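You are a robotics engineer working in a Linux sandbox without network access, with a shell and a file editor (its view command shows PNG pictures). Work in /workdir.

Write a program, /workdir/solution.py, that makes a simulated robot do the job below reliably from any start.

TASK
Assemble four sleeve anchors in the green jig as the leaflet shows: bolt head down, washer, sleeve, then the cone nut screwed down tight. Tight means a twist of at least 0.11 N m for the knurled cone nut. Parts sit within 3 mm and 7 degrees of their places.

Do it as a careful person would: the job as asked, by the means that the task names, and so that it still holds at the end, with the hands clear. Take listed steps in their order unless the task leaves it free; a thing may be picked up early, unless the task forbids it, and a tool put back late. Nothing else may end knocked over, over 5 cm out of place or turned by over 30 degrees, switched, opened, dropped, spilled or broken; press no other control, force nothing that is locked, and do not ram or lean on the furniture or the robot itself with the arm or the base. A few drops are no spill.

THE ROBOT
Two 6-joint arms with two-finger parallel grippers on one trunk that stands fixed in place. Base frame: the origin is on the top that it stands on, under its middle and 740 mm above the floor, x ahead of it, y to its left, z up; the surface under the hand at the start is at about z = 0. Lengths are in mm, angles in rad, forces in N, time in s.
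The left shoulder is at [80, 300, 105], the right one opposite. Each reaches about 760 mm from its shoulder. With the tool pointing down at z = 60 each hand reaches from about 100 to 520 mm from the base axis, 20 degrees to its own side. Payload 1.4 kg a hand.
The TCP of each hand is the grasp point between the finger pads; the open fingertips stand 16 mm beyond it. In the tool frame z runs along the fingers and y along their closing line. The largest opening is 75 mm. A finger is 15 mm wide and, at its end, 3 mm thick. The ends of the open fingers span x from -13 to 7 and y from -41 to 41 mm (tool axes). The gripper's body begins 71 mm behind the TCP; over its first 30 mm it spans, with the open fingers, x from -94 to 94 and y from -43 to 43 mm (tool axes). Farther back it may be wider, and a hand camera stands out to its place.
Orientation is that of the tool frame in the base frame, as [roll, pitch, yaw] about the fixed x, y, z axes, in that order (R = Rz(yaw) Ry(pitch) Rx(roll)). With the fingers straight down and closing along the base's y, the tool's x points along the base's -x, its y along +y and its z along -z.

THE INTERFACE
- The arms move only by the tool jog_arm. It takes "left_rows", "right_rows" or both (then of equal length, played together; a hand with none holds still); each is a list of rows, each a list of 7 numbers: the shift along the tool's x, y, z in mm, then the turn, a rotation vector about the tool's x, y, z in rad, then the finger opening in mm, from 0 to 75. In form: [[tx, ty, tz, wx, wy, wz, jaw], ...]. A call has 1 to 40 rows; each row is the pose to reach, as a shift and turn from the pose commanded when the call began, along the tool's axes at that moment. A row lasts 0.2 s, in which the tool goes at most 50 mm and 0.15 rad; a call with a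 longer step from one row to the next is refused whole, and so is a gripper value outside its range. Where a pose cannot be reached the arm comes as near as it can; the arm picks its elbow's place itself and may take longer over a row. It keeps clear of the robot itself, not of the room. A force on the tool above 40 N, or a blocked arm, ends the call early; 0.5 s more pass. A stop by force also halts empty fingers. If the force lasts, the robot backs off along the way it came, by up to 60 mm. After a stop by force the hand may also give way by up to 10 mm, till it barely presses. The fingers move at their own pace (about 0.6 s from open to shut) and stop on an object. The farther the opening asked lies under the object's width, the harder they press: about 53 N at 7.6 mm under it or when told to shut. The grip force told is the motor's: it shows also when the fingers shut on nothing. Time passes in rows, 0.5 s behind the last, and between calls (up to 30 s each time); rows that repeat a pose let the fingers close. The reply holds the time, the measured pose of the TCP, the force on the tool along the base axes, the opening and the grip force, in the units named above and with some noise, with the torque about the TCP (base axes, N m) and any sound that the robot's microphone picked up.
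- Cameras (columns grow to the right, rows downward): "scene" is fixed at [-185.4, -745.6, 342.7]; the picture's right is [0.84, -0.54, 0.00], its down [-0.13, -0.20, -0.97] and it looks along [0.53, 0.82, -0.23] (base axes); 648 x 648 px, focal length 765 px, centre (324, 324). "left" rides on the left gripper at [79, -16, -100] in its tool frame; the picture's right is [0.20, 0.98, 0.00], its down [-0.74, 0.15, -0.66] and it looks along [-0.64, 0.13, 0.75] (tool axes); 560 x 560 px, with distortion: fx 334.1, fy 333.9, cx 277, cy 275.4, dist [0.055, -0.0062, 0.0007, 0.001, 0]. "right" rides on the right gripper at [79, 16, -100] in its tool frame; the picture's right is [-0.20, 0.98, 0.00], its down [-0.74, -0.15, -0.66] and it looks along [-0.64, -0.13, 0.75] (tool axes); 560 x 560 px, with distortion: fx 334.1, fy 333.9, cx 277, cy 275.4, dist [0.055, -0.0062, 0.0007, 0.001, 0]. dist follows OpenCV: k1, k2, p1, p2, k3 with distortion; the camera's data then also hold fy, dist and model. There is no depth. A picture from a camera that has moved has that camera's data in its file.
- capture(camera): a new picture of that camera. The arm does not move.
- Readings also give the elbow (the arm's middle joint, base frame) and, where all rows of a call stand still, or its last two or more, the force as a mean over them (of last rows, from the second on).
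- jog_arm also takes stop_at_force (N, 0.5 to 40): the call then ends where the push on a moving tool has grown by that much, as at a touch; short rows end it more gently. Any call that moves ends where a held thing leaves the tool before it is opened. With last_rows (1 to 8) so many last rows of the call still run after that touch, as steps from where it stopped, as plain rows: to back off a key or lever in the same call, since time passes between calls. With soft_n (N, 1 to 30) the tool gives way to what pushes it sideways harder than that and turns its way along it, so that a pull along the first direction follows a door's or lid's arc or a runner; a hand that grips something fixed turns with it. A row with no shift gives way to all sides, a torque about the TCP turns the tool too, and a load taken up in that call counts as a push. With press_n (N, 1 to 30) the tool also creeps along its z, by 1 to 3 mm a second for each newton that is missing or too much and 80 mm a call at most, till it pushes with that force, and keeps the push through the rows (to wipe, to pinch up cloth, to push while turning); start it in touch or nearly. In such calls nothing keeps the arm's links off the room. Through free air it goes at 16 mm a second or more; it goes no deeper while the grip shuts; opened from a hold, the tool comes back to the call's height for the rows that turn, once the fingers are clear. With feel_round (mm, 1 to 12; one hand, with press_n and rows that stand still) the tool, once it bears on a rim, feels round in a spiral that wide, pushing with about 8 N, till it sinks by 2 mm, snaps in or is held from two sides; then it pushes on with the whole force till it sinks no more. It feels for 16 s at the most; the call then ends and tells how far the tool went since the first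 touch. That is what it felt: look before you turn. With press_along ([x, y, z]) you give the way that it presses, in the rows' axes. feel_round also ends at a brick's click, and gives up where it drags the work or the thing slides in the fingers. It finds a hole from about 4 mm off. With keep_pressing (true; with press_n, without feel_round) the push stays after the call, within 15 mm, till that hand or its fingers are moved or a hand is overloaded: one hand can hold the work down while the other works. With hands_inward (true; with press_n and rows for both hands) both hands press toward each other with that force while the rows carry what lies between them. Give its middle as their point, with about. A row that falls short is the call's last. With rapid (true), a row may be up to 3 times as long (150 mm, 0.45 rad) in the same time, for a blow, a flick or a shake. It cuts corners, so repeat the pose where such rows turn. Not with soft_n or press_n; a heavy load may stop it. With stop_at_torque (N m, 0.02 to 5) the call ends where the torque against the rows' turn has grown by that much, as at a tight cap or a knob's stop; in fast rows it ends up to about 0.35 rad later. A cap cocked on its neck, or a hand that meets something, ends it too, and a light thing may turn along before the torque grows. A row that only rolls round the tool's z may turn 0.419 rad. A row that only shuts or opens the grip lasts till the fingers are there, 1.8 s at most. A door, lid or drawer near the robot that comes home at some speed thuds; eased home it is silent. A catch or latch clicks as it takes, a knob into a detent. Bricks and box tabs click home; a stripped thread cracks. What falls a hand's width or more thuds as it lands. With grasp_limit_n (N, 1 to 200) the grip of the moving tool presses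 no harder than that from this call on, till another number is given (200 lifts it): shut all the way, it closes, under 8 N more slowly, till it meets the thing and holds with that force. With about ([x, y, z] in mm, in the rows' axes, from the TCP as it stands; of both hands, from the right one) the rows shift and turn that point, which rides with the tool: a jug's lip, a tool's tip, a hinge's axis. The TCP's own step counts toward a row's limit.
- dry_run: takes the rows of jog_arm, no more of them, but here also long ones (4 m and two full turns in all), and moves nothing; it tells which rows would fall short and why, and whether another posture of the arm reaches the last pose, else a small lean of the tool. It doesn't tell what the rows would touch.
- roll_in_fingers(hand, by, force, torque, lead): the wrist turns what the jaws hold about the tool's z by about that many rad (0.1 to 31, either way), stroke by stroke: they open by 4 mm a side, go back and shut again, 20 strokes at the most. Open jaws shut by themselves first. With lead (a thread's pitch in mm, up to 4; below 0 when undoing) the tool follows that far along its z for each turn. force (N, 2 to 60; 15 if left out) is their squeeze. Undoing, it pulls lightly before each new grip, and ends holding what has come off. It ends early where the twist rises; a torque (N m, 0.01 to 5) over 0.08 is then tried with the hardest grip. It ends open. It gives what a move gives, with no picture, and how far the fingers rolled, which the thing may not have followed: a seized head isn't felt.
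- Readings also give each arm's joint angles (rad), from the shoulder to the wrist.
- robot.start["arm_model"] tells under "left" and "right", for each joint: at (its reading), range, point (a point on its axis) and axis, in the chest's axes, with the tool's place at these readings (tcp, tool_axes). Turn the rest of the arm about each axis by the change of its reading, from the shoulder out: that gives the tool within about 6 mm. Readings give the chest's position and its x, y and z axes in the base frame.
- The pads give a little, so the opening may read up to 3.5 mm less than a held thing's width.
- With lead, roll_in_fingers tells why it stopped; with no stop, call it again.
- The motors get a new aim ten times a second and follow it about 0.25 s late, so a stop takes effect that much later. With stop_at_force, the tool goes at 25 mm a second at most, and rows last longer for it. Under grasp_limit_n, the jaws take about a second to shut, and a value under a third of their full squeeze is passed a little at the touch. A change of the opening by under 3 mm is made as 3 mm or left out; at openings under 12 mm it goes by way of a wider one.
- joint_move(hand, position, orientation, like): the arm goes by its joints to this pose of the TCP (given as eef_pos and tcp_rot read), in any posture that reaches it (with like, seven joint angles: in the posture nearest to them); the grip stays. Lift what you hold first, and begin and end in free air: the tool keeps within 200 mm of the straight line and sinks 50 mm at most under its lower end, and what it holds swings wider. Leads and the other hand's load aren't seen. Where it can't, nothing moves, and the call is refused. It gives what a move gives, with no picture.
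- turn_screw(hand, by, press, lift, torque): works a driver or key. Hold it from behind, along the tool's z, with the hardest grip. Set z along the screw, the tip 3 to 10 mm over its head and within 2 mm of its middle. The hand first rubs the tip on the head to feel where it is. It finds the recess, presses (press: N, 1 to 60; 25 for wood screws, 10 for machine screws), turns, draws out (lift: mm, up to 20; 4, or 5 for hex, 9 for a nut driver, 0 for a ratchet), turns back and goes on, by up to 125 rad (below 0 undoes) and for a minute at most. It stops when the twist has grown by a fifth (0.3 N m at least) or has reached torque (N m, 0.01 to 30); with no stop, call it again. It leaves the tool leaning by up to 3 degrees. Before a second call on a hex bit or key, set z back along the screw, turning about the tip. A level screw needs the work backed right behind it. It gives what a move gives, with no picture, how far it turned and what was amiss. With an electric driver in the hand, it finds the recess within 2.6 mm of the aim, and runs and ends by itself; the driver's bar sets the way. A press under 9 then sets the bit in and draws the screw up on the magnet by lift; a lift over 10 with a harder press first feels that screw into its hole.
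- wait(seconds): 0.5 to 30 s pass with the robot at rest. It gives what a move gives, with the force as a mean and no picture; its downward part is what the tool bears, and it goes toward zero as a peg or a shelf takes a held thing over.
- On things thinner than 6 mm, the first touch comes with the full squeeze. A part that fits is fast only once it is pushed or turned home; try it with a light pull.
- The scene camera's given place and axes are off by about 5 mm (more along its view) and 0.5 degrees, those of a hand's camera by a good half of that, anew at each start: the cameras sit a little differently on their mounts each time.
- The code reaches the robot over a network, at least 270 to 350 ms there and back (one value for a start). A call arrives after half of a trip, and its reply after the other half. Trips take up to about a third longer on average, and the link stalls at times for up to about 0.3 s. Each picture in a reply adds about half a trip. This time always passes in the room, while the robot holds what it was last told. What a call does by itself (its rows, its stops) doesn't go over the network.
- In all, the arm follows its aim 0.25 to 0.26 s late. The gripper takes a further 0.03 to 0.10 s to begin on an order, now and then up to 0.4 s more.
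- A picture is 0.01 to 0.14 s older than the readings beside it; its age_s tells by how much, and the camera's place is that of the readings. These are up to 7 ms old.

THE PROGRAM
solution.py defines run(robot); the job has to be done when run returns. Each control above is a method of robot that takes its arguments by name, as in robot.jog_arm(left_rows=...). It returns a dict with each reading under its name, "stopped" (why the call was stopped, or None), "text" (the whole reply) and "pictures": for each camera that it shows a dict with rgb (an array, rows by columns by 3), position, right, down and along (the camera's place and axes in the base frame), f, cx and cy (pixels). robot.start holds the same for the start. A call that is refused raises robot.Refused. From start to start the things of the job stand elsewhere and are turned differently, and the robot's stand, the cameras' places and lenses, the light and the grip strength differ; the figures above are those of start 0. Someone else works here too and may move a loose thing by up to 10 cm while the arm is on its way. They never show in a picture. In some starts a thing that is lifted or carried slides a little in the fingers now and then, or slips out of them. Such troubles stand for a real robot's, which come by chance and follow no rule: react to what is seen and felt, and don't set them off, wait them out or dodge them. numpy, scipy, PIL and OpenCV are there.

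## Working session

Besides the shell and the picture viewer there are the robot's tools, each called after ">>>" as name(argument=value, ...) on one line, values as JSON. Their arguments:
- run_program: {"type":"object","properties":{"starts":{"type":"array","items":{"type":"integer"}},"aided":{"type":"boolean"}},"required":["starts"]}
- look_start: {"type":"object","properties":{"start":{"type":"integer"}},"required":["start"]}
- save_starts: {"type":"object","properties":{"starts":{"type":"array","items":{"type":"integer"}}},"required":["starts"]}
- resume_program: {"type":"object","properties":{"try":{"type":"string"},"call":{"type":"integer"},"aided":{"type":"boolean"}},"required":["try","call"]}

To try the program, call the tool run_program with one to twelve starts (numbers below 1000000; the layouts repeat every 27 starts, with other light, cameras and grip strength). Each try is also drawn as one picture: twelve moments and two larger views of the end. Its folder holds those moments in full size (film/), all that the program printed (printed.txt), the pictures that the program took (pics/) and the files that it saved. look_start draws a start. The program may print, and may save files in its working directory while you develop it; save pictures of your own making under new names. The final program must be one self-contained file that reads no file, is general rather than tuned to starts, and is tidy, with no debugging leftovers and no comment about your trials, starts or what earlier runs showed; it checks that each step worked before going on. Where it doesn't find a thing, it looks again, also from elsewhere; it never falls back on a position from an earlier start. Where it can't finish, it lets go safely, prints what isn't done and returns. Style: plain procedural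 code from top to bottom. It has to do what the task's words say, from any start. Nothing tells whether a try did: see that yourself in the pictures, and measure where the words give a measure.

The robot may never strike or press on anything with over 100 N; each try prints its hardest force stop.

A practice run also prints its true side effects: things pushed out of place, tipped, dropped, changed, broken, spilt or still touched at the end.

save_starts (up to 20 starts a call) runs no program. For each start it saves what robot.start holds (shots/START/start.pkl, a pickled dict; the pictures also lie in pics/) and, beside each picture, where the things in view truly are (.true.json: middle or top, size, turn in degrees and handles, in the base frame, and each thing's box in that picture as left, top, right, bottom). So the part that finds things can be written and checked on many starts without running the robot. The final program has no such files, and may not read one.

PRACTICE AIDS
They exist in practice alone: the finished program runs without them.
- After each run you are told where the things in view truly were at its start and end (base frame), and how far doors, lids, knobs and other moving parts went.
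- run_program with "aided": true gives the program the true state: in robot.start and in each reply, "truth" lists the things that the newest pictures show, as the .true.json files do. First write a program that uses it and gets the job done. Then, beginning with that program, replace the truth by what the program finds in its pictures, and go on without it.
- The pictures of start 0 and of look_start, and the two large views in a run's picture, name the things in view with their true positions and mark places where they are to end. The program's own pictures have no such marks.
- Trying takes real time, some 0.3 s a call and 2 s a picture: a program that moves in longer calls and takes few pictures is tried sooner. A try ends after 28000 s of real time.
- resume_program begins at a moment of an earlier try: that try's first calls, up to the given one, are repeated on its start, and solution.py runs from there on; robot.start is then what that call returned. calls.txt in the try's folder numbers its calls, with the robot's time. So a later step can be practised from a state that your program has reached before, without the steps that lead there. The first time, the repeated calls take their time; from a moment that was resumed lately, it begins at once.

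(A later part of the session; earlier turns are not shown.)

```bash
cd /workdir; cat calls.py; cat tr.py; cat mk.sh
```

```text
"""calls.py RUN a b : list calls with true pose etc."""
import sys,pickle,numpy as np,re
np.set_printoptions(precision=2,suppress=True,linewidth=200)
run,a,b=sys.argv[1],int(sys.argv[2]),int(sys.argv[3])
st,L,W=pickle.load(open(f'/workdir/runs/{run}/log.pkl','rb'))[:3];off=st.get('offset',0)
S={}
for l in open(f'/workdir/runs/{run}/say.txt'):
    m=re.match(r'\[(\d+) ',l)
    if m and 'usual' not in l: S.setdefault(int(m[1]),[]).append(l.rstrip()[:170])
for i in range(a,b+1):
    e=L[i-1-off];r=e['reply']
    if e['name']=='capture': print(i,'capture',e['args']['camera'])
    else:
        h=[k[:-5] for k in e['args'] if k.endswith('_rows')][0];rows=np.array(e['args'][h+'_rows'])
        first=r['text'].split('\n')[0]
        extra=[x for x in r['text'].split('\n') if not re.match(r'(t|left_|right_|chest)',x)]
        print(i,'%.0fs'%r['t'],h,len(rows),'rows',rows[-1],'pos',np.array(r[h+'_eef_pos']),'q',np.array(r[h+'_joint angles'])[[0,1,3,4,5,6]],'F',np.array(r[h+'_contact_force']),'open',r[h+'_opening'],' | '.join(extra)[:300])
    for l in S.get(i,[]): print('     ',l)
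"""tr.py RUN word [a b]: distinct true poses of things whose name has the word, with first and last call seen"""
import sys,pickle
run,word=sys.argv[1:3];a,b=(map(int,sys.argv[3:5]) if len(sys.argv)>3 else (0,9999))
st,L,W=pickle.load(open(f'/workdir/runs/{run}/log.pkl','rb'))[:3];off=st.get('offset',0)
T={}
for i,e in enumerate(L):
    if a<=i+1+off<=b:
        for t in e['reply'].get('truth') or []:
            if word in t['name']:
                k=(t['name'],tuple(round(x) for x in t['centre']),round(t.get('yaw',0)),round(t.get('tilt',0) or 0))
                T.setdefault(k,[i+1+off,0,0]);T[k][1]=i+1+off;T[k][2]+=1
for k,v in T.items():
    if v[2]>=int(sys.argv[5]) if len(sys.argv)>5 else True: print(v,*k)
cd /workdir; cat src/p1_base.py src/p2_vision.py src/p2b_locate.py src/p2c_parts.py src/p3_motion.py src/p4_plan.py src/p5_handle.py src/p6_task.py "$@" src/zdev.py > solution.py; python -m py_compile solution.py
```

```bash
cd /workdir; cat src/p6_task.py src/p5_handle.py
```

```text
# ---------------------------------------------------------------- finding things

FIRST_LOOKS = np.array([[240, 380], [240, 130], [240, -170]])
SWEEP = grid([130, 250, 360], np.arange(-560, 561, 140))


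def find_fixtures(names, targets):
    """Look at one target after another till the named fixtures have shown, and at each from three sides."""
    views, names = [], set(names)
    for target in targets:
        world["hints"] = []
        views += look_at(target, 330, 0.0)
        for hint in world["hints"][:2]:
            views += look_at(hint, 330, 0.5)
        while shown := sorted(names & {name for view in views for name in view["fixtures"]}):
            names.remove(shown[0])
            for heading in (-0.9, 0.9, 0.0):
                views += look_at(fixture_pose(shown[0])[:2, 3], 310, heading)
        if not names:
            break
    return views


def settle_doubt(views, kind, pose, tried):
    """Look from two more sides at what might be a part, and add it if it still fits. Gives the new views."""
    place = middle(kind, pose)
    failures = sum(np.linalg.norm(place - other) < 8 for other in world["mistaken"] + 2 * tried)
    if count_of(kind) == 4 or failures > 1 or not is_free(kind, pose):
        return []
    tried.append(place)
    fresh = look_at(place, 260, -0.9) + look_at(place, 260, 0.9)
    pose, good, shown = fit_stray(views_of(fresh, place) + views_of(views, place, 2), kind, pose)
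    say("doubt", kind, round(good, 2), round(shown, 1), pose[2, 2].round(2), middle(kind, pose).round())
    if shown > 1.1 and (good > SURE or good > 0.5 and could_rest(kind, pose)):
        add_part(kind, pose)
    return fresh


def search_parts(views, near):
    """Find the parts that are not known in some pictures, and then in new ones, in ever wider rounds about a place."""
    targets = [near + 110 * np.array([np.cos(angle), np.sin(angle)]) for angle in np.arange(5) * 0.8 * np.pi]
    targets += sorted(SWEEP, key=lambda target: np.linalg.norm(target - near))
    fresh, tried = views, []
    while len(world["parts"]) + world["gone"] < 16:
        doubts = [(kind, pose) for kind in KINDS for pose in find_parts(views, kind, fresh)[:3]]
        fresh = [view for kind, pose in doubts for view in settle_doubt(views, kind, pose, tried)]
        while not fresh and len(world["parts"]) + world["gone"] < 16:
            if targets:
                fresh = look_at(targets.pop(0), 280, world["random"].uniform(-1, 1))
            else:
                world["gone"] = 16 - len(world["parts"])
        views = views[-20:] + fresh


def footprint(view):
    """The place on the table in the middle of what a picture shows of it."""
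    camera = view["pose"]
    ray = camera[:3, :3] @ [0, -0.45, 1]
    return camera[:2, 3] - ray[:2] * camera[2, 3] / min(ray[2], -0.3)


def survey():
    """Find the fixtures, the leaflet, the bare table and all parts. Till then the hands keep high."""
    for hand in HANDS:
        arms[hand]["mounted"] = calibrate_mount(make_view(hand, world["robot"].start["pictures"][hand]))
    views = find_fixtures(FIXTURES, np.vstack([FIRST_LOOKS, sorted(SWEEP, key=lambda target: abs(target[0] - 250))]))
    if "jig" not in world["found"]:
        raise Trouble("the jig was not found")
    for hand in HANDS[::-1]:
        for heading in (0.6, -0.6, 0.0):
            own = [view["fixtures"] for view in views if view["hand"] == hand and view["fixtures"]]
            if len(own) < 4 or not any("jig" in names for names in own):
                views += look_at(fixture_pose("jig")[:2, 3], 310, heading, [hand])
    for view in views:
        locate(view, learn=False)
    find_leaflet(views)
    world["bare"] = find_bare_table(views)
    search_parts(views, fixture_pose("board")[:2, 3])
    say("survey", len(views), world["state"][48:], [(part["kind"], *middle(part["kind"], part["pose"]).round().tolist()) for part in world["parts"]])
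    world["ceiling"] = 0.0


def take_stock(near):
    """Look over a place where something went wrong, and bring what is known up to date."""
    world["ceiling"] = TALLEST
    loosen(1.5)
    views = look_at(near, 290, -0.5) + look_at(near, 290, 0.5)
    for name in FIXTURES:
        if any(name in view["missed"] for view in views) and not any(name in view["fixtures"] for view in views):
            place = fixture_pose(name)[:2, 3]
            views += find_fixtures([name], place + np.array([[0, 0], [0, 110], [0, -110], [-90, 0], [90, 0]]))
    for view in views:
        locate(view, learn=False)
    for part in sorted(world["parts"], key=lambda part: -KINDS.index(part["kind"])):
        if part["pose"] is None or part["socket"] is not None and len(stack_of(part["socket"])) > KINDS.index(part["kind"]) + 1:
            continue
        close = [view for view in views if np.linalg.norm(footprint(view) - part["pose"][:2, 3]) < 150]
        pose, good, shown = fit_every_way(close, part["kind"], part["pose"], 2.0, part)
        say("stock", part["kind"], part["socket"], middle(part["kind"], pose).round(), round(good, 2), round(shown, 2))
        if shown > 0.8 and (good < 0.45 if part["socket"] is None else not sits(close, part)):
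            forget(part)
        elif good > 0.55 and part["socket"] is None:
            part["pose"] = pose
    search_parts(views, near)
    world["ceiling"] = 0.0


# ---------------------------------------------------------------- the job

def get_clear():
    """Bring the hands up after a trouble. Gives the place on the table where the working hand was."""
    hand = min(HANDS, key=lambda hand: true_pose(hand)[2, 3] + 500 * arms[hand]["parked"])
    arm, near = arms[hand], true_pose(hand)[:2, 3]
    for other in arms.values():
        if other["held"] is not None and other["opening"] < 2 * RADIUS[other["held"]["kind"]] - 6:
            forget(other["held"])
            other["held"] = None
    if arm["held"] is None and arm["jaw"] < arm["opening"] + 2:
        set_jaw(hand, max(arm["opening"] + 10, 28))
    rise_clear(hand, TALLEST + 32 + (0 if arm["held"] is None else BITE[arm["held"]["kind"]]))
    return near


def set_aside(hand, socket):
    """Put the held part on the table: standing if the grip allows, else lying."""
    part = arms[hand]["held"]
    choices = [rests_for(part, socket, standing) for standing in (True, False)[:1 + (part["kind"] != "washer")]]
    put_down(hand, max(choices, key=lambda rests: rate_puts(hand, part, part["grip"], rests)[1].max() + rests["standing"]))


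def advance(kind, socket, may_seat):
    """Make one move toward having a kind of part in a socket."""
    holder = next((hand for hand in HANDS if arms[hand]["held"] is not None), None)
    if holder is not None:
        part = arms[holder]["held"]
        if may_seat and part["kind"] == kind and rate_seats(holder, part, socket, part["grip"]).max() > 0.2:
            return seat(holder, socket)
        return set_aside(holder, socket)
    if kind in stack_of(socket):
        return screw_down(socket)
    plan = plan_move(kind, socket)
    take(plan)
    return seat(plan["hand"], socket) if plan["rests"] is None else put_down(plan["hand"], plan["rests"])


def next_job(given_up):
    """The first step of the leaflet that is not done: a kind of part and a socket. None if there is none."""
    for kind in KINDS:
        for socket in range(4):
            part = stack_of(socket).get(kind)
            if socket not in given_up and (part is None or kind == "nut" and "twist" not in part):
                return kind, socket
    return None


def assemble(refused):
    """Work through the leaflet. A step that goes wrong is tried again after a new look, up to a point."""
    given_up, moves, troubles, lost_at, checks = set(), {}, {}, None, 0
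    while (job := next_job(given_up)) is not None or checks < 3:
        try:
            if lost_at is not None:
                lost_at = None
                take_stock(get_clear())
            elif job is None:
                take_stock(fixture_pose("jig")[:2, 3])
                checks += 1 if next_job(given_up) else 3
            else:
                moves[job], world["troubles"] = moves.get(job, 0) + 1, troubles.get(job, 0)
                advance(*job, world["troubles"] % 3 < 2)
        except (Trouble, refused) as trouble:
            print("trouble:", trouble)
            say("TROUBLE", trouble)
            lost_at, troubles[job] = True, troubles.get(job, 0) + 1
        if troubles.get(job, 0) > 7 or moves.get(job, 0) > 16:
            if job is None:
                return
            given_up.add(job[1])


def run(robot):
    set_up(robot)
    try:
        survey()
        assemble(robot.Refused)
    except (Trouble, robot.Refused) as trouble:
        print("trouble:", trouble)
    for hand in HANDS:
        for _ in range(3):
            try:
                if arms[hand]["held"] is not None:
                    set_aside(hand, 0)
                park(hand)
            except (Trouble, robot.Refused) as trouble:
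                print("trouble:", trouble)
    for socket in range(4):
        stack = stack_of(socket)
        missing = [kind for kind in KINDS if kind not in stack]
        if missing:
            print("anchor %d is not done: it has no %s" % (socket + 1, ", ".join(missing)))
        elif "twist" not in stack["nut"]:
            print("anchor %d is not done: its nut is not tight" % (socket + 1))
        else:
            print("anchor %d is done, tightened to %.2f N m" % (socket + 1, stack["nut"]["twist"]))


# ---------------------------------------------------------------- handling

GRIP_FORCE, HARDEST = 25.0, 200.0
LEAD = 1.75 / (2 * np.pi)       # mm for each rad that the nut turns
TWISTS = (0.2, 0.2, 0.17, 0.14)  # N m to tighten with; less is asked only if the fingers slip before they reach it


def set_jaw(hand, jaw, force=GRIP_FORCE):
    return play(hand, [aimed(hand)], jaw, free=False, grasp_limit_n=force)


def miss_at(hand, T, point):
    """How far a point that rides with the tool is from where the pose T would have it."""
    return spot(true_pose(hand), point) - spot(T, point)


def settle(hand, T, point, within, rise=10.0):
    """Come down to the pose T, anew if need be, till a point that rides with the tool is within so many mm."""
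    for attempt in range(5):
        here = true_pose(hand, aimed(hand))
        over = raised(T, max(min(here[2, 3] - T[2, 3], 25), rise))
        path = np.vstack([straight(hand, here, over, 4)[0], straight(hand, over, T, 8)[0]])
        play(hand, paced(hand, path, 7.0))
        miss = miss_at(hand, T, point)
        say("settle", attempt, miss)
        if np.hypot(*miss[:2]) < within * (1 + 0.25 * attempt) and abs(miss[2]) < 1.6 + 0.2 * attempt:
            return
    if np.linalg.norm(miss) > 4:
        raise Trouble("the hand does not come to its place")


def rise_clear(hand, height, jaw=None):
    """Lift the tool straight up till its TCP is at a height, or as near to that as the arm can."""
    here = true_pose(hand, aimed(hand))
    rises = np.arange(max(height - here[2, 3], 0), 0, -8.0)
    rises = rises[motor_angles(hand, raised(here, rises))[1] > 0.01] if len(rises) else rises
    if len(rises):
        glide(hand, raised(here, rises[0]), 12.0, jaw)


def come_near(hand, T, jaw=None):
    """On the way to a low pose, stop where the hand is still above all things, and look. Gives the view, or None."""
    make_way(hand)
    balls = tool_balls(hand, jaw or arms[hand]["opening"], load_of(hand))
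    way, lowest = unit(Z - T[:3, 2]), (apply(T, balls[:, :3])[:, 2] - balls[:, 3]).min()
    poses = shifted(T, np.outer([1, 0.8, 0.6, 0.4], way) * (TALLEST - lowest) / way[2])
    clear = feasible(hand, poses, balls, obstacles(hand), 0.01)[1]
    if lowest > TALLEST - 15 or clear.max() < 3:
        return None
    travel(hand, poses[np.argmax(clear >= 3)], jaw)
    return look(hand)


def check_part(view, part, shift, least):
    """Fit a resting part to a picture and note its pose. It is forgotten if it isn't where it should show."""
    kind = part["kind"]
    pose, good, shown = fit_every_way([view], kind, part["pose"], shift, part)
    say("check", kind, view["fixtures"], view["missed"], gap(part["pose"], pose)[:3], round(good, 2), round(shown, 2))
    if shown > 0.5 and good < least:
        forget(part)
        world["mistaken"].append(middle(kind, part["pose"]))
        raise Trouble("the %s is not where it was" % kind)
    if good > 0.5:
        flipped, part["pose"] = pose[:3, 2] @ part["pose"][:3, 2] < 0, pose
        if flipped:
            raise Trouble("the nut points the other way")


def check_grip(hand, view, shift, pitch):
    """See how the held part lies in the fingers. Gives how far its lower end is from where it was thought."""
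    part = arms[hand]["held"]
    grip, good = fit_grip(view, part, shift, pitch)
    if good < 0.62:
        grip, good = max((grip, good), fit_grip(view, part, 4.0, 10 * DEG), key=lambda fit: fit[1])
    change = gap(part["grip"], grip)
    say("grip", change[:3], change[3:] / DEG, round(good, 2), "open", arms[hand]["opening"])
    if good < 0.45:
        raise Trouble("the %s does not show well in the fingers" % part["kind"])
    part["grip"] = grip
    return np.linalg.norm(change[:3])


def take(plan):
    """Look at a part from above, pick it up and see how it lies in the fingers."""
    hand, part, jaw = plan["hand"], plan["part"], plan["jaw"]
    kind, arm, part["pose"] = part["kind"], arms[hand], plan["pose"]
    say("TAKE", hand, kind, middle(kind, part["pose"]).round(), "pitch", round(np.arctan2(-plan["grip"][0, 2], -plan["grip"][2, 2]) / DEG), "rating", round(plan["rating"], 2), "relay" if plan["rests"] else "")

    def tool_pose():
        return along_axis(kind, middle(kind, part["pose"]), part["pose"][:3, 2], plan["pose"][:3, 0]) @ inv(plan["grip"])

    view = come_near(hand, raised(tool_pose(), LIFT), jaw + 14)
    if view is not None:
        check_part(view, part, 3.0, 0.4)
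    travel(hand, raised(tool_pose(), LIFT), jaw + 14)
    check_part(look(hand), part, 2.0, 0.5)
    T, arm["jaw"] = tool_pose(), jaw
    settle(hand, T, [0, 0, 8], 1.3)
    if kind == "washer" and spot(plan["grip"], BITE[kind] * Z)[2] > 15:
        glide(hand, raised(T, -3.0), 3.0, free=False)
    grip = inv(true_pose(hand)) @ part["pose"]
    set_jaw(hand, 0)
    say("shut", arm["opening"], miss_at(hand, T, [0, 0, 8]), arm["force"])
    if not -4 < arm["opening"] - 2 * RADIUS[kind] < 1.5:
        raise Trouble("the fingers missed the %s" % kind)
    part.update(pose=None, grip=shifted(grip, -Y * spot(grip, BITE[kind] * Z)[1]))
    arm["held"] = part
    glide(hand, raised(T, LIFT), 8.0, free=False)
    check_grip(hand, look(hand), 1.0, 3 * DEG)


def put_down(hand, rests):
    """Set the held part on the table at the best of some resting places, and see that it stays there."""
    part = arms[hand]["held"]
    kind = part["kind"]
    goals, ratings = rate_puts(hand, part, part["grip"], rests)
    if ratings.max() < -3:
        raise Trouble("there is no place for the %s" % kind)
    goal = goals[(ratings + world["random"].normal(size=len(ratings)) * 0.08 * world["troubles"]).argmax()]
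    say("PUT", hand, kind, middle(kind, goal).round(), "standing" if rests["standing"] else "lying", round(ratings.max(), 2))

    def tool_pose():
        return goal @ inv(standing_grip(kind, part["grip"]) if rests["standing"] else part["grip"])

    make_way(hand)
    travel(hand, raised(tool_pose(), LIFT))
    check_grip(hand, look(hand), 0.7, 2 * DEG)
    T, point = tool_pose(), part["grip"][:3, 3]
    glide(hand, raised(T, -2.5), 5.0, free=False)
    miss = miss_at(hand, T, point)
    say("put", miss, arms[hand]["force"])
    if miss[2] > 5:
        raise Trouble("the %s does not reach the table" % kind)
    if miss[2] > -1.5:
        glide(hand, raised(T, miss[2] - 0.5), 3.0, free=False)
    part.update(pose=shifted(goal, miss_at(hand, T, point) * [1, 1, 0]), laid=not rests["standing"])
    arms[hand]["held"] = None
    set_jaw(hand, jaw_for(kind))
    glide(hand, raised(T, LIFT), 8.0)
    check_part(look(hand), part, 2.0, 0.5)


def check_jig(view):
    if view is not None and "jig" not in view["fixtures"]:
        raise Trouble("the jig does not show where it was")


def bolt_offset(view, socket):
    """How far the tip of the bolt in a socket stands aside from the socket's axis."""
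    bolt = stack_of(socket).get("bolt")
    if bolt is None:
        return np.zeros(3)
    pose, good, shown = fit_part([view], "bolt", bolt["pose"], 0.3, bolt, 0.9 * DEG)
    offset = (spot(pose, LENGTH["bolt"] * Z) - socket_pose(socket, 0)[:3, 3]) * [1, 1, 0]
    say("bolt under", offset, round(good, 2), round(shown, 2))
    return offset * (good > 0.55 and np.linalg.norm(offset) > 0.6)


def turn_about(hand, axis, grip, angles, heights, pace=0.13, **options):
    """Turn the tool about an upright axis, from one angle and height of the gripped part to another."""
    angles, heights = np.linspace(*angles, 40), np.linspace(*heights, 40)
    path = motor_angles(hand, holding(raised(axis, heights), angles, grip))[0]
    return play(hand, paced(hand, np.vstack([aimed(hand), path]), 10.0, pace), free=False, **options)


def seat(hand, socket):
    """Put the held part into a socket or over the bolt in it, and see that it sits."""
    arm, part = arms[hand], arms[hand]["held"]
    kind, entry = part["kind"], ENTRY[part["kind"]]
    ratings = rate_seats(hand, part, socket, part["grip"]) + world["random"].normal(size=36) * 0.08 * world["troubles"]
    ratings -= 0.1 * effort(hand, motor_angles(hand, holding(socket_pose(socket, entry), ROUND, part["grip"]))[0])
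    every = 6 if kind == "bolt" else 1
    if ratings[::every].max() < -1:
        raise Trouble("the socket is out of reach")
    angle, offset = ROUND[::every][ratings[::every].argmax()], np.zeros(3)
    say("SEAT", hand, kind, socket, round(ratings[::every].max(), 2))

    def tool_at(height):
        return holding(shifted(socket_pose(socket, height), offset), angle, part["grip"])

    hover = entry + HOVERS[int(motor_angles(hand, tool_at(entry + HOVERS[0]))[1] < 0.03)]
    view = come_near(hand, tool_at(hover))
    if view is not None and "jig" in view["missed"]:
        check_jig(view)
    travel(hand, tool_at(hover))
    inside = max(entry - 6, LET_GO[kind])
    for _ in range(3):
        view = look(hand)
        check_jig(view)
        check_grip(hand, view, 0.6, 1.5 * DEG)
        offset = bolt_offset(view, socket)
        settle(hand, tool_at(entry + 4), part["grip"][:3, 3], 0.8)
        glide(hand, tool_at(inside), 3.5, free=False)
        check_grip(hand, look(hand), 1.0, 1.5 * DEG)
        end = local_points(socket_pose(socket, 0), spot(true_pose(hand), part["grip"][:3, 3]))
        say("inside", end - [0, 0, inside], arm["force"])
        if end[2] < entry - (0.6 if kind == "nut" else 3) and np.hypot(*end[:2]) < 3.5:
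            break
        glide(hand, tool_at(hover), 8.0, free=False)
    else:
        raise Trouble("the %s does not go in" % kind)
    if kind == "nut":
        fit = np.roll(rate_round(hand, part, socket, part["grip"], [0]) > 0.6, -round(angle / ROUND[1]))[::-1]
        turn = ROUND[max(np.argmin(np.r_[fit[:12], False]), 3)]
        turn_about(hand, shifted(socket_pose(socket, 0), offset), part["grip"], (angle, angle - turn), (inside, inside), 0.08)
        say("first turn", round(turn, 2))
        height = end[2] - turn * LEAD
    else:
        offset, height = np.zeros(3), SEAT[kind]
        glide(hand, tool_at(LET_GO[kind]), 9.0, free=False)
        say("down", miss_at(hand, tool_at(LET_GO[kind]), part["grip"][:3, 3]), arm["force"])
        if miss_at(hand, tool_at(LET_GO[kind]), part["grip"][:3, 3])[2] > 5:
            raise Trouble("the %s sticks on its way down" % kind)
    part.update(pose=socket_pose(socket, height), socket=socket)
    arm["held"] = None
    set_jaw(hand, jaw_for(kind, 9))
    rise_clear(hand, TALLEST + 32)
    if not sits([look(hand)], part):
        raise Trouble("the %s does not show in its place" % kind)


def sits(views, part):
    """Whether pictures show a part in its place in the jig. A nut may be anywhere on the thread; its height is noted."""
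    kind, axis = part["kind"], socket_pose(part["socket"], 0)
    pose, good, shown = fit_part(views, kind, part["pose"], 0.8, part, 1.5 * DEG, 1.5)
    place = local_points(axis, middle(kind, pose)) - [0, 0, SEAT[kind] + LENGTH[kind] / 2]
    lean = np.arccos(min(pose[2, 2], 1))
    say("sits", kind, place, round(lean / DEG, 1), round(good, 2), round(shown, 2))
    if good < 0.5 or np.hypot(*place[:2]) > 2.5 or lean > 5 * DEG or not -2 < place[2] < (12 if kind == "nut" else 2):
        return False
    part["pose"] = socket_pose(part["socket"], SEAT[kind] + place[2] * (kind == "nut"))
    return True


def screw_down(socket):
    """Run a nut down, stroke by stroke, and tighten it till two strokes in a row stop at the twist asked for."""
    nut, jaw = stack_of(socket)["nut"], jaw_for("nut")
    hand, grip, first, last = plan_strokes(socket)
    say("SCREW", hand, socket, round(first - last, 2))

    def tool_at(rise):
        return holding(raised(nut["pose"], rise), first, grip)

    make_way(hand)
    travel(hand, tool_at(18), jaw + 6)
    arms[hand]["jaw"], stops, slips, stalls = jaw, 0, 0, 0
    while slips < len(TWISTS) and stalls < 4:
        before, view = nut["pose"][2, 3], look(hand)
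        if not sits([view], nut):
            raise Trouble("the nut does not show on its bolt")
        height, axis, miss = nut["pose"][2, 3], socket_pose(socket, 0), miss_at(hand, tool_at(0), 7 * Z)
        if np.hypot(*miss[:2]) > 1.8 or abs(miss[2]) > 2.5:
            settle(hand, tool_at(0), 7 * Z, 1.3, 5.0)
        left = max(height - SEAT["nut"], 0)
        down, hard = left < 0.45, left < 0.45 or stalls > 1
        set_jaw(hand, 0, HARDEST if hard else GRIP_FORCE)
        if not -4 < arms[hand]["opening"] - 2 * RADIUS["nut"] < 1.5:
            raise Trouble("the fingers missed the nut")
        twist = TWISTS[slips] + np.clip(-arms[hand]["torque"][2], 0, 0.05) if hard else 0.11
        sink = min(left, (first - last) * LEAD)
        reply = turn_about(hand, axis, grip, (first, last), (height - 0.7, height - 0.7 - sink), 0.06 if down else 0.13, stop_at_torque=twist)
        held = inv(axis) @ true_pose(hand) @ grip
        now = first - (first - np.arctan2(held[1, 0], held[0, 0]) + 0.5) % (2 * np.pi) + 0.5
        bound = "torque grew" in (reply["stopped"] or "")
        say("stroke", round(height, 2), "turned", round(first - now, 2), "hard" if hard else "", "BOUND" if bound else "", miss, held[:3, 3], arms[hand]["force"], arms[hand]["torque"])
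        set_jaw(hand, jaw)
        nut["pose"] = socket_pose(socket, max(height - (first - now) * LEAD, SEAT["nut"]))
        down = nut["pose"][2, 3] < SEAT["nut"] + 0.8
        stops = stops + 1 if hard and bound and down and (stops == 0 or first - now < 1.2) else int(hard and bound and down)
        slips += hard and not bound and left < 0.45 and first - last > left / LEAD + 1.5
        stalls += not down and (bound or height > before + 0.7)
        if stops == 2:
            nut["twist"] = TWISTS[slips]
            rise_clear(hand, TALLEST + 32)
            return
        turn_about(hand, axis, grip, (now, first), (height - sink, nut["pose"][2, 3]))
    raise Trouble("the nut does not come tight")
```

```bash
cd /workdir; cat src/p4_plan.py; awk '{if($2>m)m=$2}END{print "peak mem",m}' /tmp/mon.txt
```

```text
# ---------------------------------------------------------------- choosing grips and poses
# A grip is a part's pose in the tool's frame. Ratings run from about 0.5 to 2; what can't be done has NEVER.

BITE = {"bolt": 66.0, "washer": 2.0, "sleeve": 45.0, "nut": 13.0}       # where on its axis a part is held
ENTRY = {"bolt": RIM, "washer": BOLT_TIP, "sleeve": BOLT_TIP, "nut": BOLT_TIP}
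LET_GO = {"bolt": SEAT["bolt"] + 1, "washer": SEAT["washer"] + 14, "sleeve": SEAT["sleeve"] + 1.5, "nut": BOLT_TIP - 3}
HOVERS, LIFT = (20.0, 10.0), 38.0                                       # how high to stop over the jig, and over a part
NEVER = -9.0
ROUND = np.arange(0, 360, 10) * DEG

STRAIGHT = (0, 8, -8, 16, -16, 24, -24)                                 # pitches of grips, in degrees
RIGHTS_ITSELF = {"nut": (36, 17), "washer": (0, 45)}                    # a lean to keep to, and how far a part may fall to stand


def pitches_to_stand(tilt):
    """The pitches of grips that share the turn between taking a part and standing it up, the best first."""
    if tilt < 20:
        return STRAIGHT + (32, 40, 48)
    return [min(0.62 * tilt + more, 68) * sign for more in (0, -5, 5, -11, 12) for sign in (1, -1)]


def pitches_to_lay(tilt):
    return [((tilt + 90) / 2 + more) * sign for more in ((0, -14, 14, 30) if tilt < 135 else (0, -7, 7, -14, 14)) for sign in (1, -1)]


def grip_for(kind, pitch, depth, lower=0.0):
    """With a pitch above 0, the tool has its camera's side down when the part is upright."""
    return frame(spin(Y, np.pi + pitch * DEG), [0, 0, depth]) @ frame(p=[0, 0, lower - BITE[kind]])


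def grips_for(kind, tilt, pitches):
    """Grips at some pitches, each with a malus.

    A part that doesn't stand is held where it is well off the table. A standing sleeve may be held low,
    for a socket that the arm can't get high above.
    """
    straight_on = abs(pitches[0]) < 30
    depths = (10.0, 12.5, 15.2) if kind == "washer" else (7.0, 10.5, 12.5) if straight_on else (10.5, 12.0, 13.0)
    lower = 30.0 if kind == "bolt" and tilt > 50 else 3.0 if kind == "nut" and tilt > 135 else 0.0
    choices = [(depth, lower, 0.06 * (depth - depths[0])) for depth in depths] + [(7.0, 22.0, 0.37)] * (kind == "sleeve" and straight_on)
    return [(grip_for(kind, pitch, depth, lower), malus + 0.012 * abs(abs(pitch) - abs(pitches[0])))
            for pitch in pitches for depth, lower, malus in choices]


def standing_grip(kind, grip):
    """The grip to reckon with when a part is stood down. Short parts right themselves, so the tool need not lean all the way."""
    pitch, (lean, fall) = np.arctan2(-grip[0, 2], -grip[2, 2]), RIGHTS_ITSELF.get(kind, (0, 0))
    short, rim = np.clip(abs(pitch) - lean * DEG, 0, fall * DEG), 7.4 if kind == "nut" else RADIUS[kind]
    return nudged(grip, np.r_[0, 0, 0, 0, -np.sign(pitch) * short, 0], grip[:3, 3]) @ frame(p=-rim * np.sin(short) * Z)


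def jaw_for(kind, play=12.0):
    return 2 * RADIUS[kind] + play


def raised(T, by):
    return shifted(T, np.multiply.outer(by, Z))


def holding(pose, angles, grip):
    """The tool's poses that hold a part at a pose, turned about the part's axis."""
    return pose @ frame(spin(Z, angles)) @ inv(grip)


def turns_about(pose, grip):
    """The angles by which a grip may be turned about a part: any if it stands, else those that keep the jaws level."""
    if abs(pose[2, 2]) > 0.7:
        return ROUND
    angles = np.arange(0, 360, 1) * DEG
    return angles[holding(pose, angles, grip)[:, 2, 2].argmin()] + np.array([0, -8, 8]) * DEG


def rate_poses(hand, poses, stages, blocks):
    """Rate poses of the tool. Each stage is a height above the pose, an opening and a load."""
    flat = poses.reshape(-1, 4, 4)
    postures, rooms = zip(*[motor_angles(hand, raised(flat, rise)) for rise, _, _ in stages])
    room, table, things = np.min(rooms, 0), np.full(len(flat), 25.0), np.full(len(flat), 25.0)
    fit = room > 0.035
    for q, (_, opening, load) in zip(postures, stages):
        if fit.any():
            clear = clearances(hand, q[fit], tool_balls(hand, opening, load), blocks, 13.0)
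            table[fit], things[fit] = np.minimum(table[fit], clear[:, 0]), np.minimum(things[fit], clear[:, 1:].min(1))
            fit &= (table > 3.2) & (things > 2.0)
    rating = np.minimum(things, 12) / 8 + np.minimum(room, 0.16) * 3 - np.maximum(6 - table, 0) * 0.1
    return np.where(fit, rating, NEVER).reshape(poses.shape[:-2])


def blocks_but(hand, parts):
    """The obstacles without some parts, and without the other arm, which makes way."""
    return [box for box in obstacles(hand) if box["owner"] not in HANDS and not any(box["owner"] is part for part in parts)]


def rate_rests(hand, kind, poses, grip, jaw, blocks, every=1):
    """Rate taking up or setting down a part at poses that differ in place and yaw. Gives angles and ratings."""
    angles = turns_about(poses[0], grip)[::every]
    tools = holding(poses[:, None], angles, grip)
    stages = [(0, jaw, None), (12, jaw, None), (25, jaw, None), (LIFT, jaw, (kind, grip))]
    return angles, rate_poses(hand, tools, stages, blocks) - 0.03 * np.abs(tools[..., 2, 1]) / DEG


def rate_round(hand, part, socket, grip, rises, load=None):
    """Rate the tool at each angle of ROUND about a socket, at some heights above where it lets a part go."""
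    kind, stack = part["kind"], [below for below in stack_of(socket).values() if below is not part]
    tools, jaw = holding(socket_pose(socket, LET_GO[kind]), ROUND, grip), jaw_for(kind, 9)
    ratings = rate_poses(hand, tools, [(rise, jaw, load) for rise in rises], blocks_but(hand, [part] + stack))
    if stack and ratings.max() > 0 and load is None:
        own = [box for below in stack for box in part_blocks(below, below["pose"])]
        ratings[feasible(hand, tools, tool_balls(hand, jaw + 4), own, 0.0)[1] < 2] = NEVER
    return ratings


def rate_seats(hand, part, socket, grip):
    """Rate seating a part at each angle of ROUND. The camera has to see enough of the jig, and a nut needs room to turn."""
    kind, top = part["kind"], ENTRY[part["kind"]] - LET_GO[part["kind"]]
    ratings = rate_round(hand, part, socket, grip, np.linspace(0, top, int(top / 20) + 2))
    if ratings.max() < 0:
        return ratings
    ratings = np.min([np.roll(ratings, k) for k in range(4 if kind == "nut" else 1)], 0)
    high, low = (rate_round(hand, part, socket, grip, [top + hover], (kind, grip)) for hover in HOVERS)
    cameras = holding(socket_pose(socket, ENTRY[kind] + HOVERS[0]), ROUND, grip) @ CAMERA_MOUNT[hand]
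    seen = apply(inv(cameras), apply(fixture_pose("jig"), grid(np.linspace(-100, 100, 9), [-33, 0, 33], [22])))
    across, down = np.moveaxis(seen[..., :2] / np.maximum(seen[..., 2:], 1), -1, 0)
    share = ((np.abs(across) < 0.8) & (down > -0.8) & (down < 0)).mean(-1)
    return np.where(share > 0.25, np.minimum(ratings, np.maximum(high, low - 0.3)) - 1.5 * np.maximum(0.7 - share, 0), NEVER)


def ways_to_take(part, pitches):
    """The ways to take a part with grips at some pitches, the best first. Where it is crowded, it may be held off centre."""
    kind, pose, ways = part["kind"], part["pose"], []
    poses = [pose, turned_over(kind, pose)] if kind == "sleeve" and tilt_of(pose) > 70 else [pose]
    blocks, grips = {hand: blocks_but(hand, [part]) for hand in HANDS}, grips_for(kind, tilt_of(pose), pitches)
    for aside in (0.0, 3.0, -3.0):
        for hand, pose, (grip, malus) in product(HANDS, poses, grips):
            grip = shifted(grip, aside * X)
            for jaw, tight in ((jaw_for(kind), 0.0), (jaw_for(kind, 6.5), 0.35)):
                angles, (ratings,) = rate_rests(hand, kind, pose[None], grip, jaw, blocks[hand])
                if ratings.max() > -1:
                    ratings += world["random"].normal(size=len(angles)) * 0.08 * world["troubles"] - malus - tight - abs(aside) / 15
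                    ways.append(dict(part=part, pose=pose, hand=hand, grip=grip, jaw=jaw, angles=angles, ratings=ratings))
                if ratings.max() > 1.2 - malus:
                    break
        if any(way["ratings"].max() > 0.9 for way in ways):
            break
    return sorted(ways, key=lambda way: -way["ratings"].max())


def chosen(way, ratings, rests=None):
    """A way at the best of its angles. rests are the places to set the part down at, if it is not to be seated."""
    k = (ratings + 0.2 * way["ratings"]).argmax()
    return dict(way, grip=way["grip"] @ frame(spin(Z, -way["angles"][k])), rating=ratings[k], rests=rests)


def plan_seating(part, socket):
    """The best way to take a standing part straight into a socket, or None."""
    best = None
    for way in ways_to_take(part, STRAIGHT):
        if best is None or way["ratings"].max() > best["rating"]:
            seats = rate_seats(way["hand"], part, socket, way["grip"])
            seats = np.tile(seats.reshape(6, 6).max(0), 6) if part["kind"] == "bolt" else seats.max()
            plan = chosen(way, np.minimum(way["ratings"], seats + min(way["ratings"].max() - 1.9, 0) / 3))
            if plan["rating"] > (-0.5 if best is None else best["rating"]):
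                best = plan
    return best


def free_spots(part, socket):
    """Bare places on the table where a part can rest for a while, each with a malus."""
    points = np.pad(TABLE, ((0, 0), (0, 1)), constant_values=10.0)
    room = np.min([block_distance(box, points) for box in blocks_but("left", [part])[1:]], 0)
    origin = socket_pose(socket, 0) if part["pose"] is None else part["pose"]
    way = sum(np.linalg.norm(TABLE - pose[:2, 3], axis=1) for pose in (origin, socket_pose(socket, 0)))
    malus = 0.001 * (way - way.min()) + 0.012 * np.maximum(55 - room, 0) + 0.9 * ~world["bare"]
    spots = []
    for k in np.argsort(malus):
        if room[k] > 24 and len(spots) < 60 and all(np.linalg.norm(TABLE[k] - TABLE[j]) > 25 for j in spots):
            spots.append(k)
    return TABLE[spots], malus[spots]


def rests_for(part, socket, standing):
    """Poses on the table for a part, each rated by how well it can go on from there: into the socket, or upright."""
    kind = part["kind"]
    spots, malus = free_spots(part, socket)
    if standing:
        poses = flat_pose(*spots.T, 0 * malus)
        grips = [grip_for(kind, pitch, 15.2 if kind == "washer" else 7.0, 22.0 * (kind == "sleeve")) for pitch in (0, 8, 16)]
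    else:
        yaws = np.tile(np.arange(0, 360, 30) * DEG, len(spots))
        poses, malus = flat_pose(*np.repeat(spots, 12, 0).T, yaws) @ lying_pose(kind), np.repeat(malus, 12)
        grips = [grip_for(kind, pitch, 12.0, 30.0 * (kind == "bolt")) for pitch in pitches_to_stand(90)[:2]]
    onward = np.full(len(poses), -2.0)
    for hand in HANDS:
        for grip in grips:
            limit = rate_seats(hand, part, socket, grip).max() if standing else 2.0
            if limit > 0:
                ratings = rate_rests(hand, kind, poses, grip, jaw_for(kind), blocks_but(hand, [part]), 3)[1]
                onward = np.maximum(onward, np.minimum(ratings.max(1), limit))
    return dict(poses=poses, ratings=onward - malus, standing=standing)


def rate_puts(hand, part, grip, rests):
    """For each resting place the best pose of the tool to set a part down at, and its rating."""
    kind = part["kind"]
    grip = standing_grip(kind, grip) if rests["standing"] else grip
    angles, ratings = rate_rests(hand, kind, rests["poses"], grip, jaw_for(kind), blocks_but(hand, [part]), 2)
    best = ratings.max(1)
    return rests["poses"] @ frame(spin(Z, angles[ratings.argmax(1)])), np.where(best > 0, (best + rests["ratings"]) / 2, NEVER)


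def plan_relay(part, socket, pitches, standing):
    """The best way to take a part and set it down where it is easier to go on from, or None."""
    ways, best, tried = ways_to_take(part, pitches), None, 0
    rests = rests_for(part, socket, standing) if ways else None
    for way in ways:
        if best is None or way["ratings"].max() > best["rating"] and tried < 6:
            put = rate_puts(way["hand"], part, way["grip"], rests)[1].max()
            plan, tried = chosen(way, np.minimum(way["ratings"], put + min(way["ratings"].max() - 1.9, 0) / 3), rests), tried + 1
            if plan["rating"] > (-1.2 if best is None else best["rating"]):
                best = plan
    return best


def plan_move(kind, socket):
    """The next move that brings one of the loose parts of a kind nearer to a socket: the first good one, or the best."""
    loose = [part for part in world["parts"] if part["kind"] == kind and part["socket"] is None]
    loose.sort(key=lambda part: (tilt_of(part["pose"]) > 20, np.linalg.norm(part["pose"][:3, 3] - socket_pose(socket, 0)[:3, 3])))
    plans = []
    for stage in range(3):
        for part in loose:
            tilt, plan = tilt_of(part["pose"]), None
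            if stage == 0 and tilt < 50:
                plan = plan_seating(part, socket)
            elif stage == 1 and tilt < 125:
                plan = plan_relay(part, socket, pitches_to_stand(tilt), True)
            elif stage == 2 and tilt > 45 and kind != "washer":
                plan = plan_relay(part, socket, pitches_to_lay(tilt), False)
            if plan is not None:
                plans.append((plan["rating"] - 0.45 * stage - (stage == 2 and part.get("laid", False)), plan))
            if plans and max(merit for merit, _ in plans) > 1.05 - 0.35 * stage:
                return max(plans, key=lambda pair: pair[0])[1]
    if not plans:
        raise Trouble("no %s can be taken" % kind)
    return max(plans, key=lambda pair: pair[0])[1]


def plan_strokes(socket):
    """The hand that can turn farthest round a socket, its grip, and the angles at which its strokes begin and end."""
    angles, strokes = np.arange(0, -720, -5) * DEG, []
    for hand, pitch in product(HANDS, (0, -8, 8)):
        tools = holding(socket_pose(socket, SEAT["nut"] - 1), angles, grip_for("nut", pitch, 7.0))
        stages = [(rise, jaw_for("nut"), None) for rise in (0, 12)]
        fit = rate_poses(hand, tools, stages, blocks_but(hand, stack_of(socket).values())) > 0.9
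        for first, end in np.flatnonzero(np.diff(np.r_[False, fit, False])).reshape(-1, 2):
            strokes.append(((end - first) * (0.6 if pitch else 1), hand, pitch, angles[first], angles[end - 1]))
    if not strokes or max(strokes)[0] < 6:
        raise Trouble("no hand can turn the nut")
    _, hand, pitch, first, last = max(strokes)
    return hand, grip_for("nut", pitch, 7.0), first, last
peak mem 2129
```

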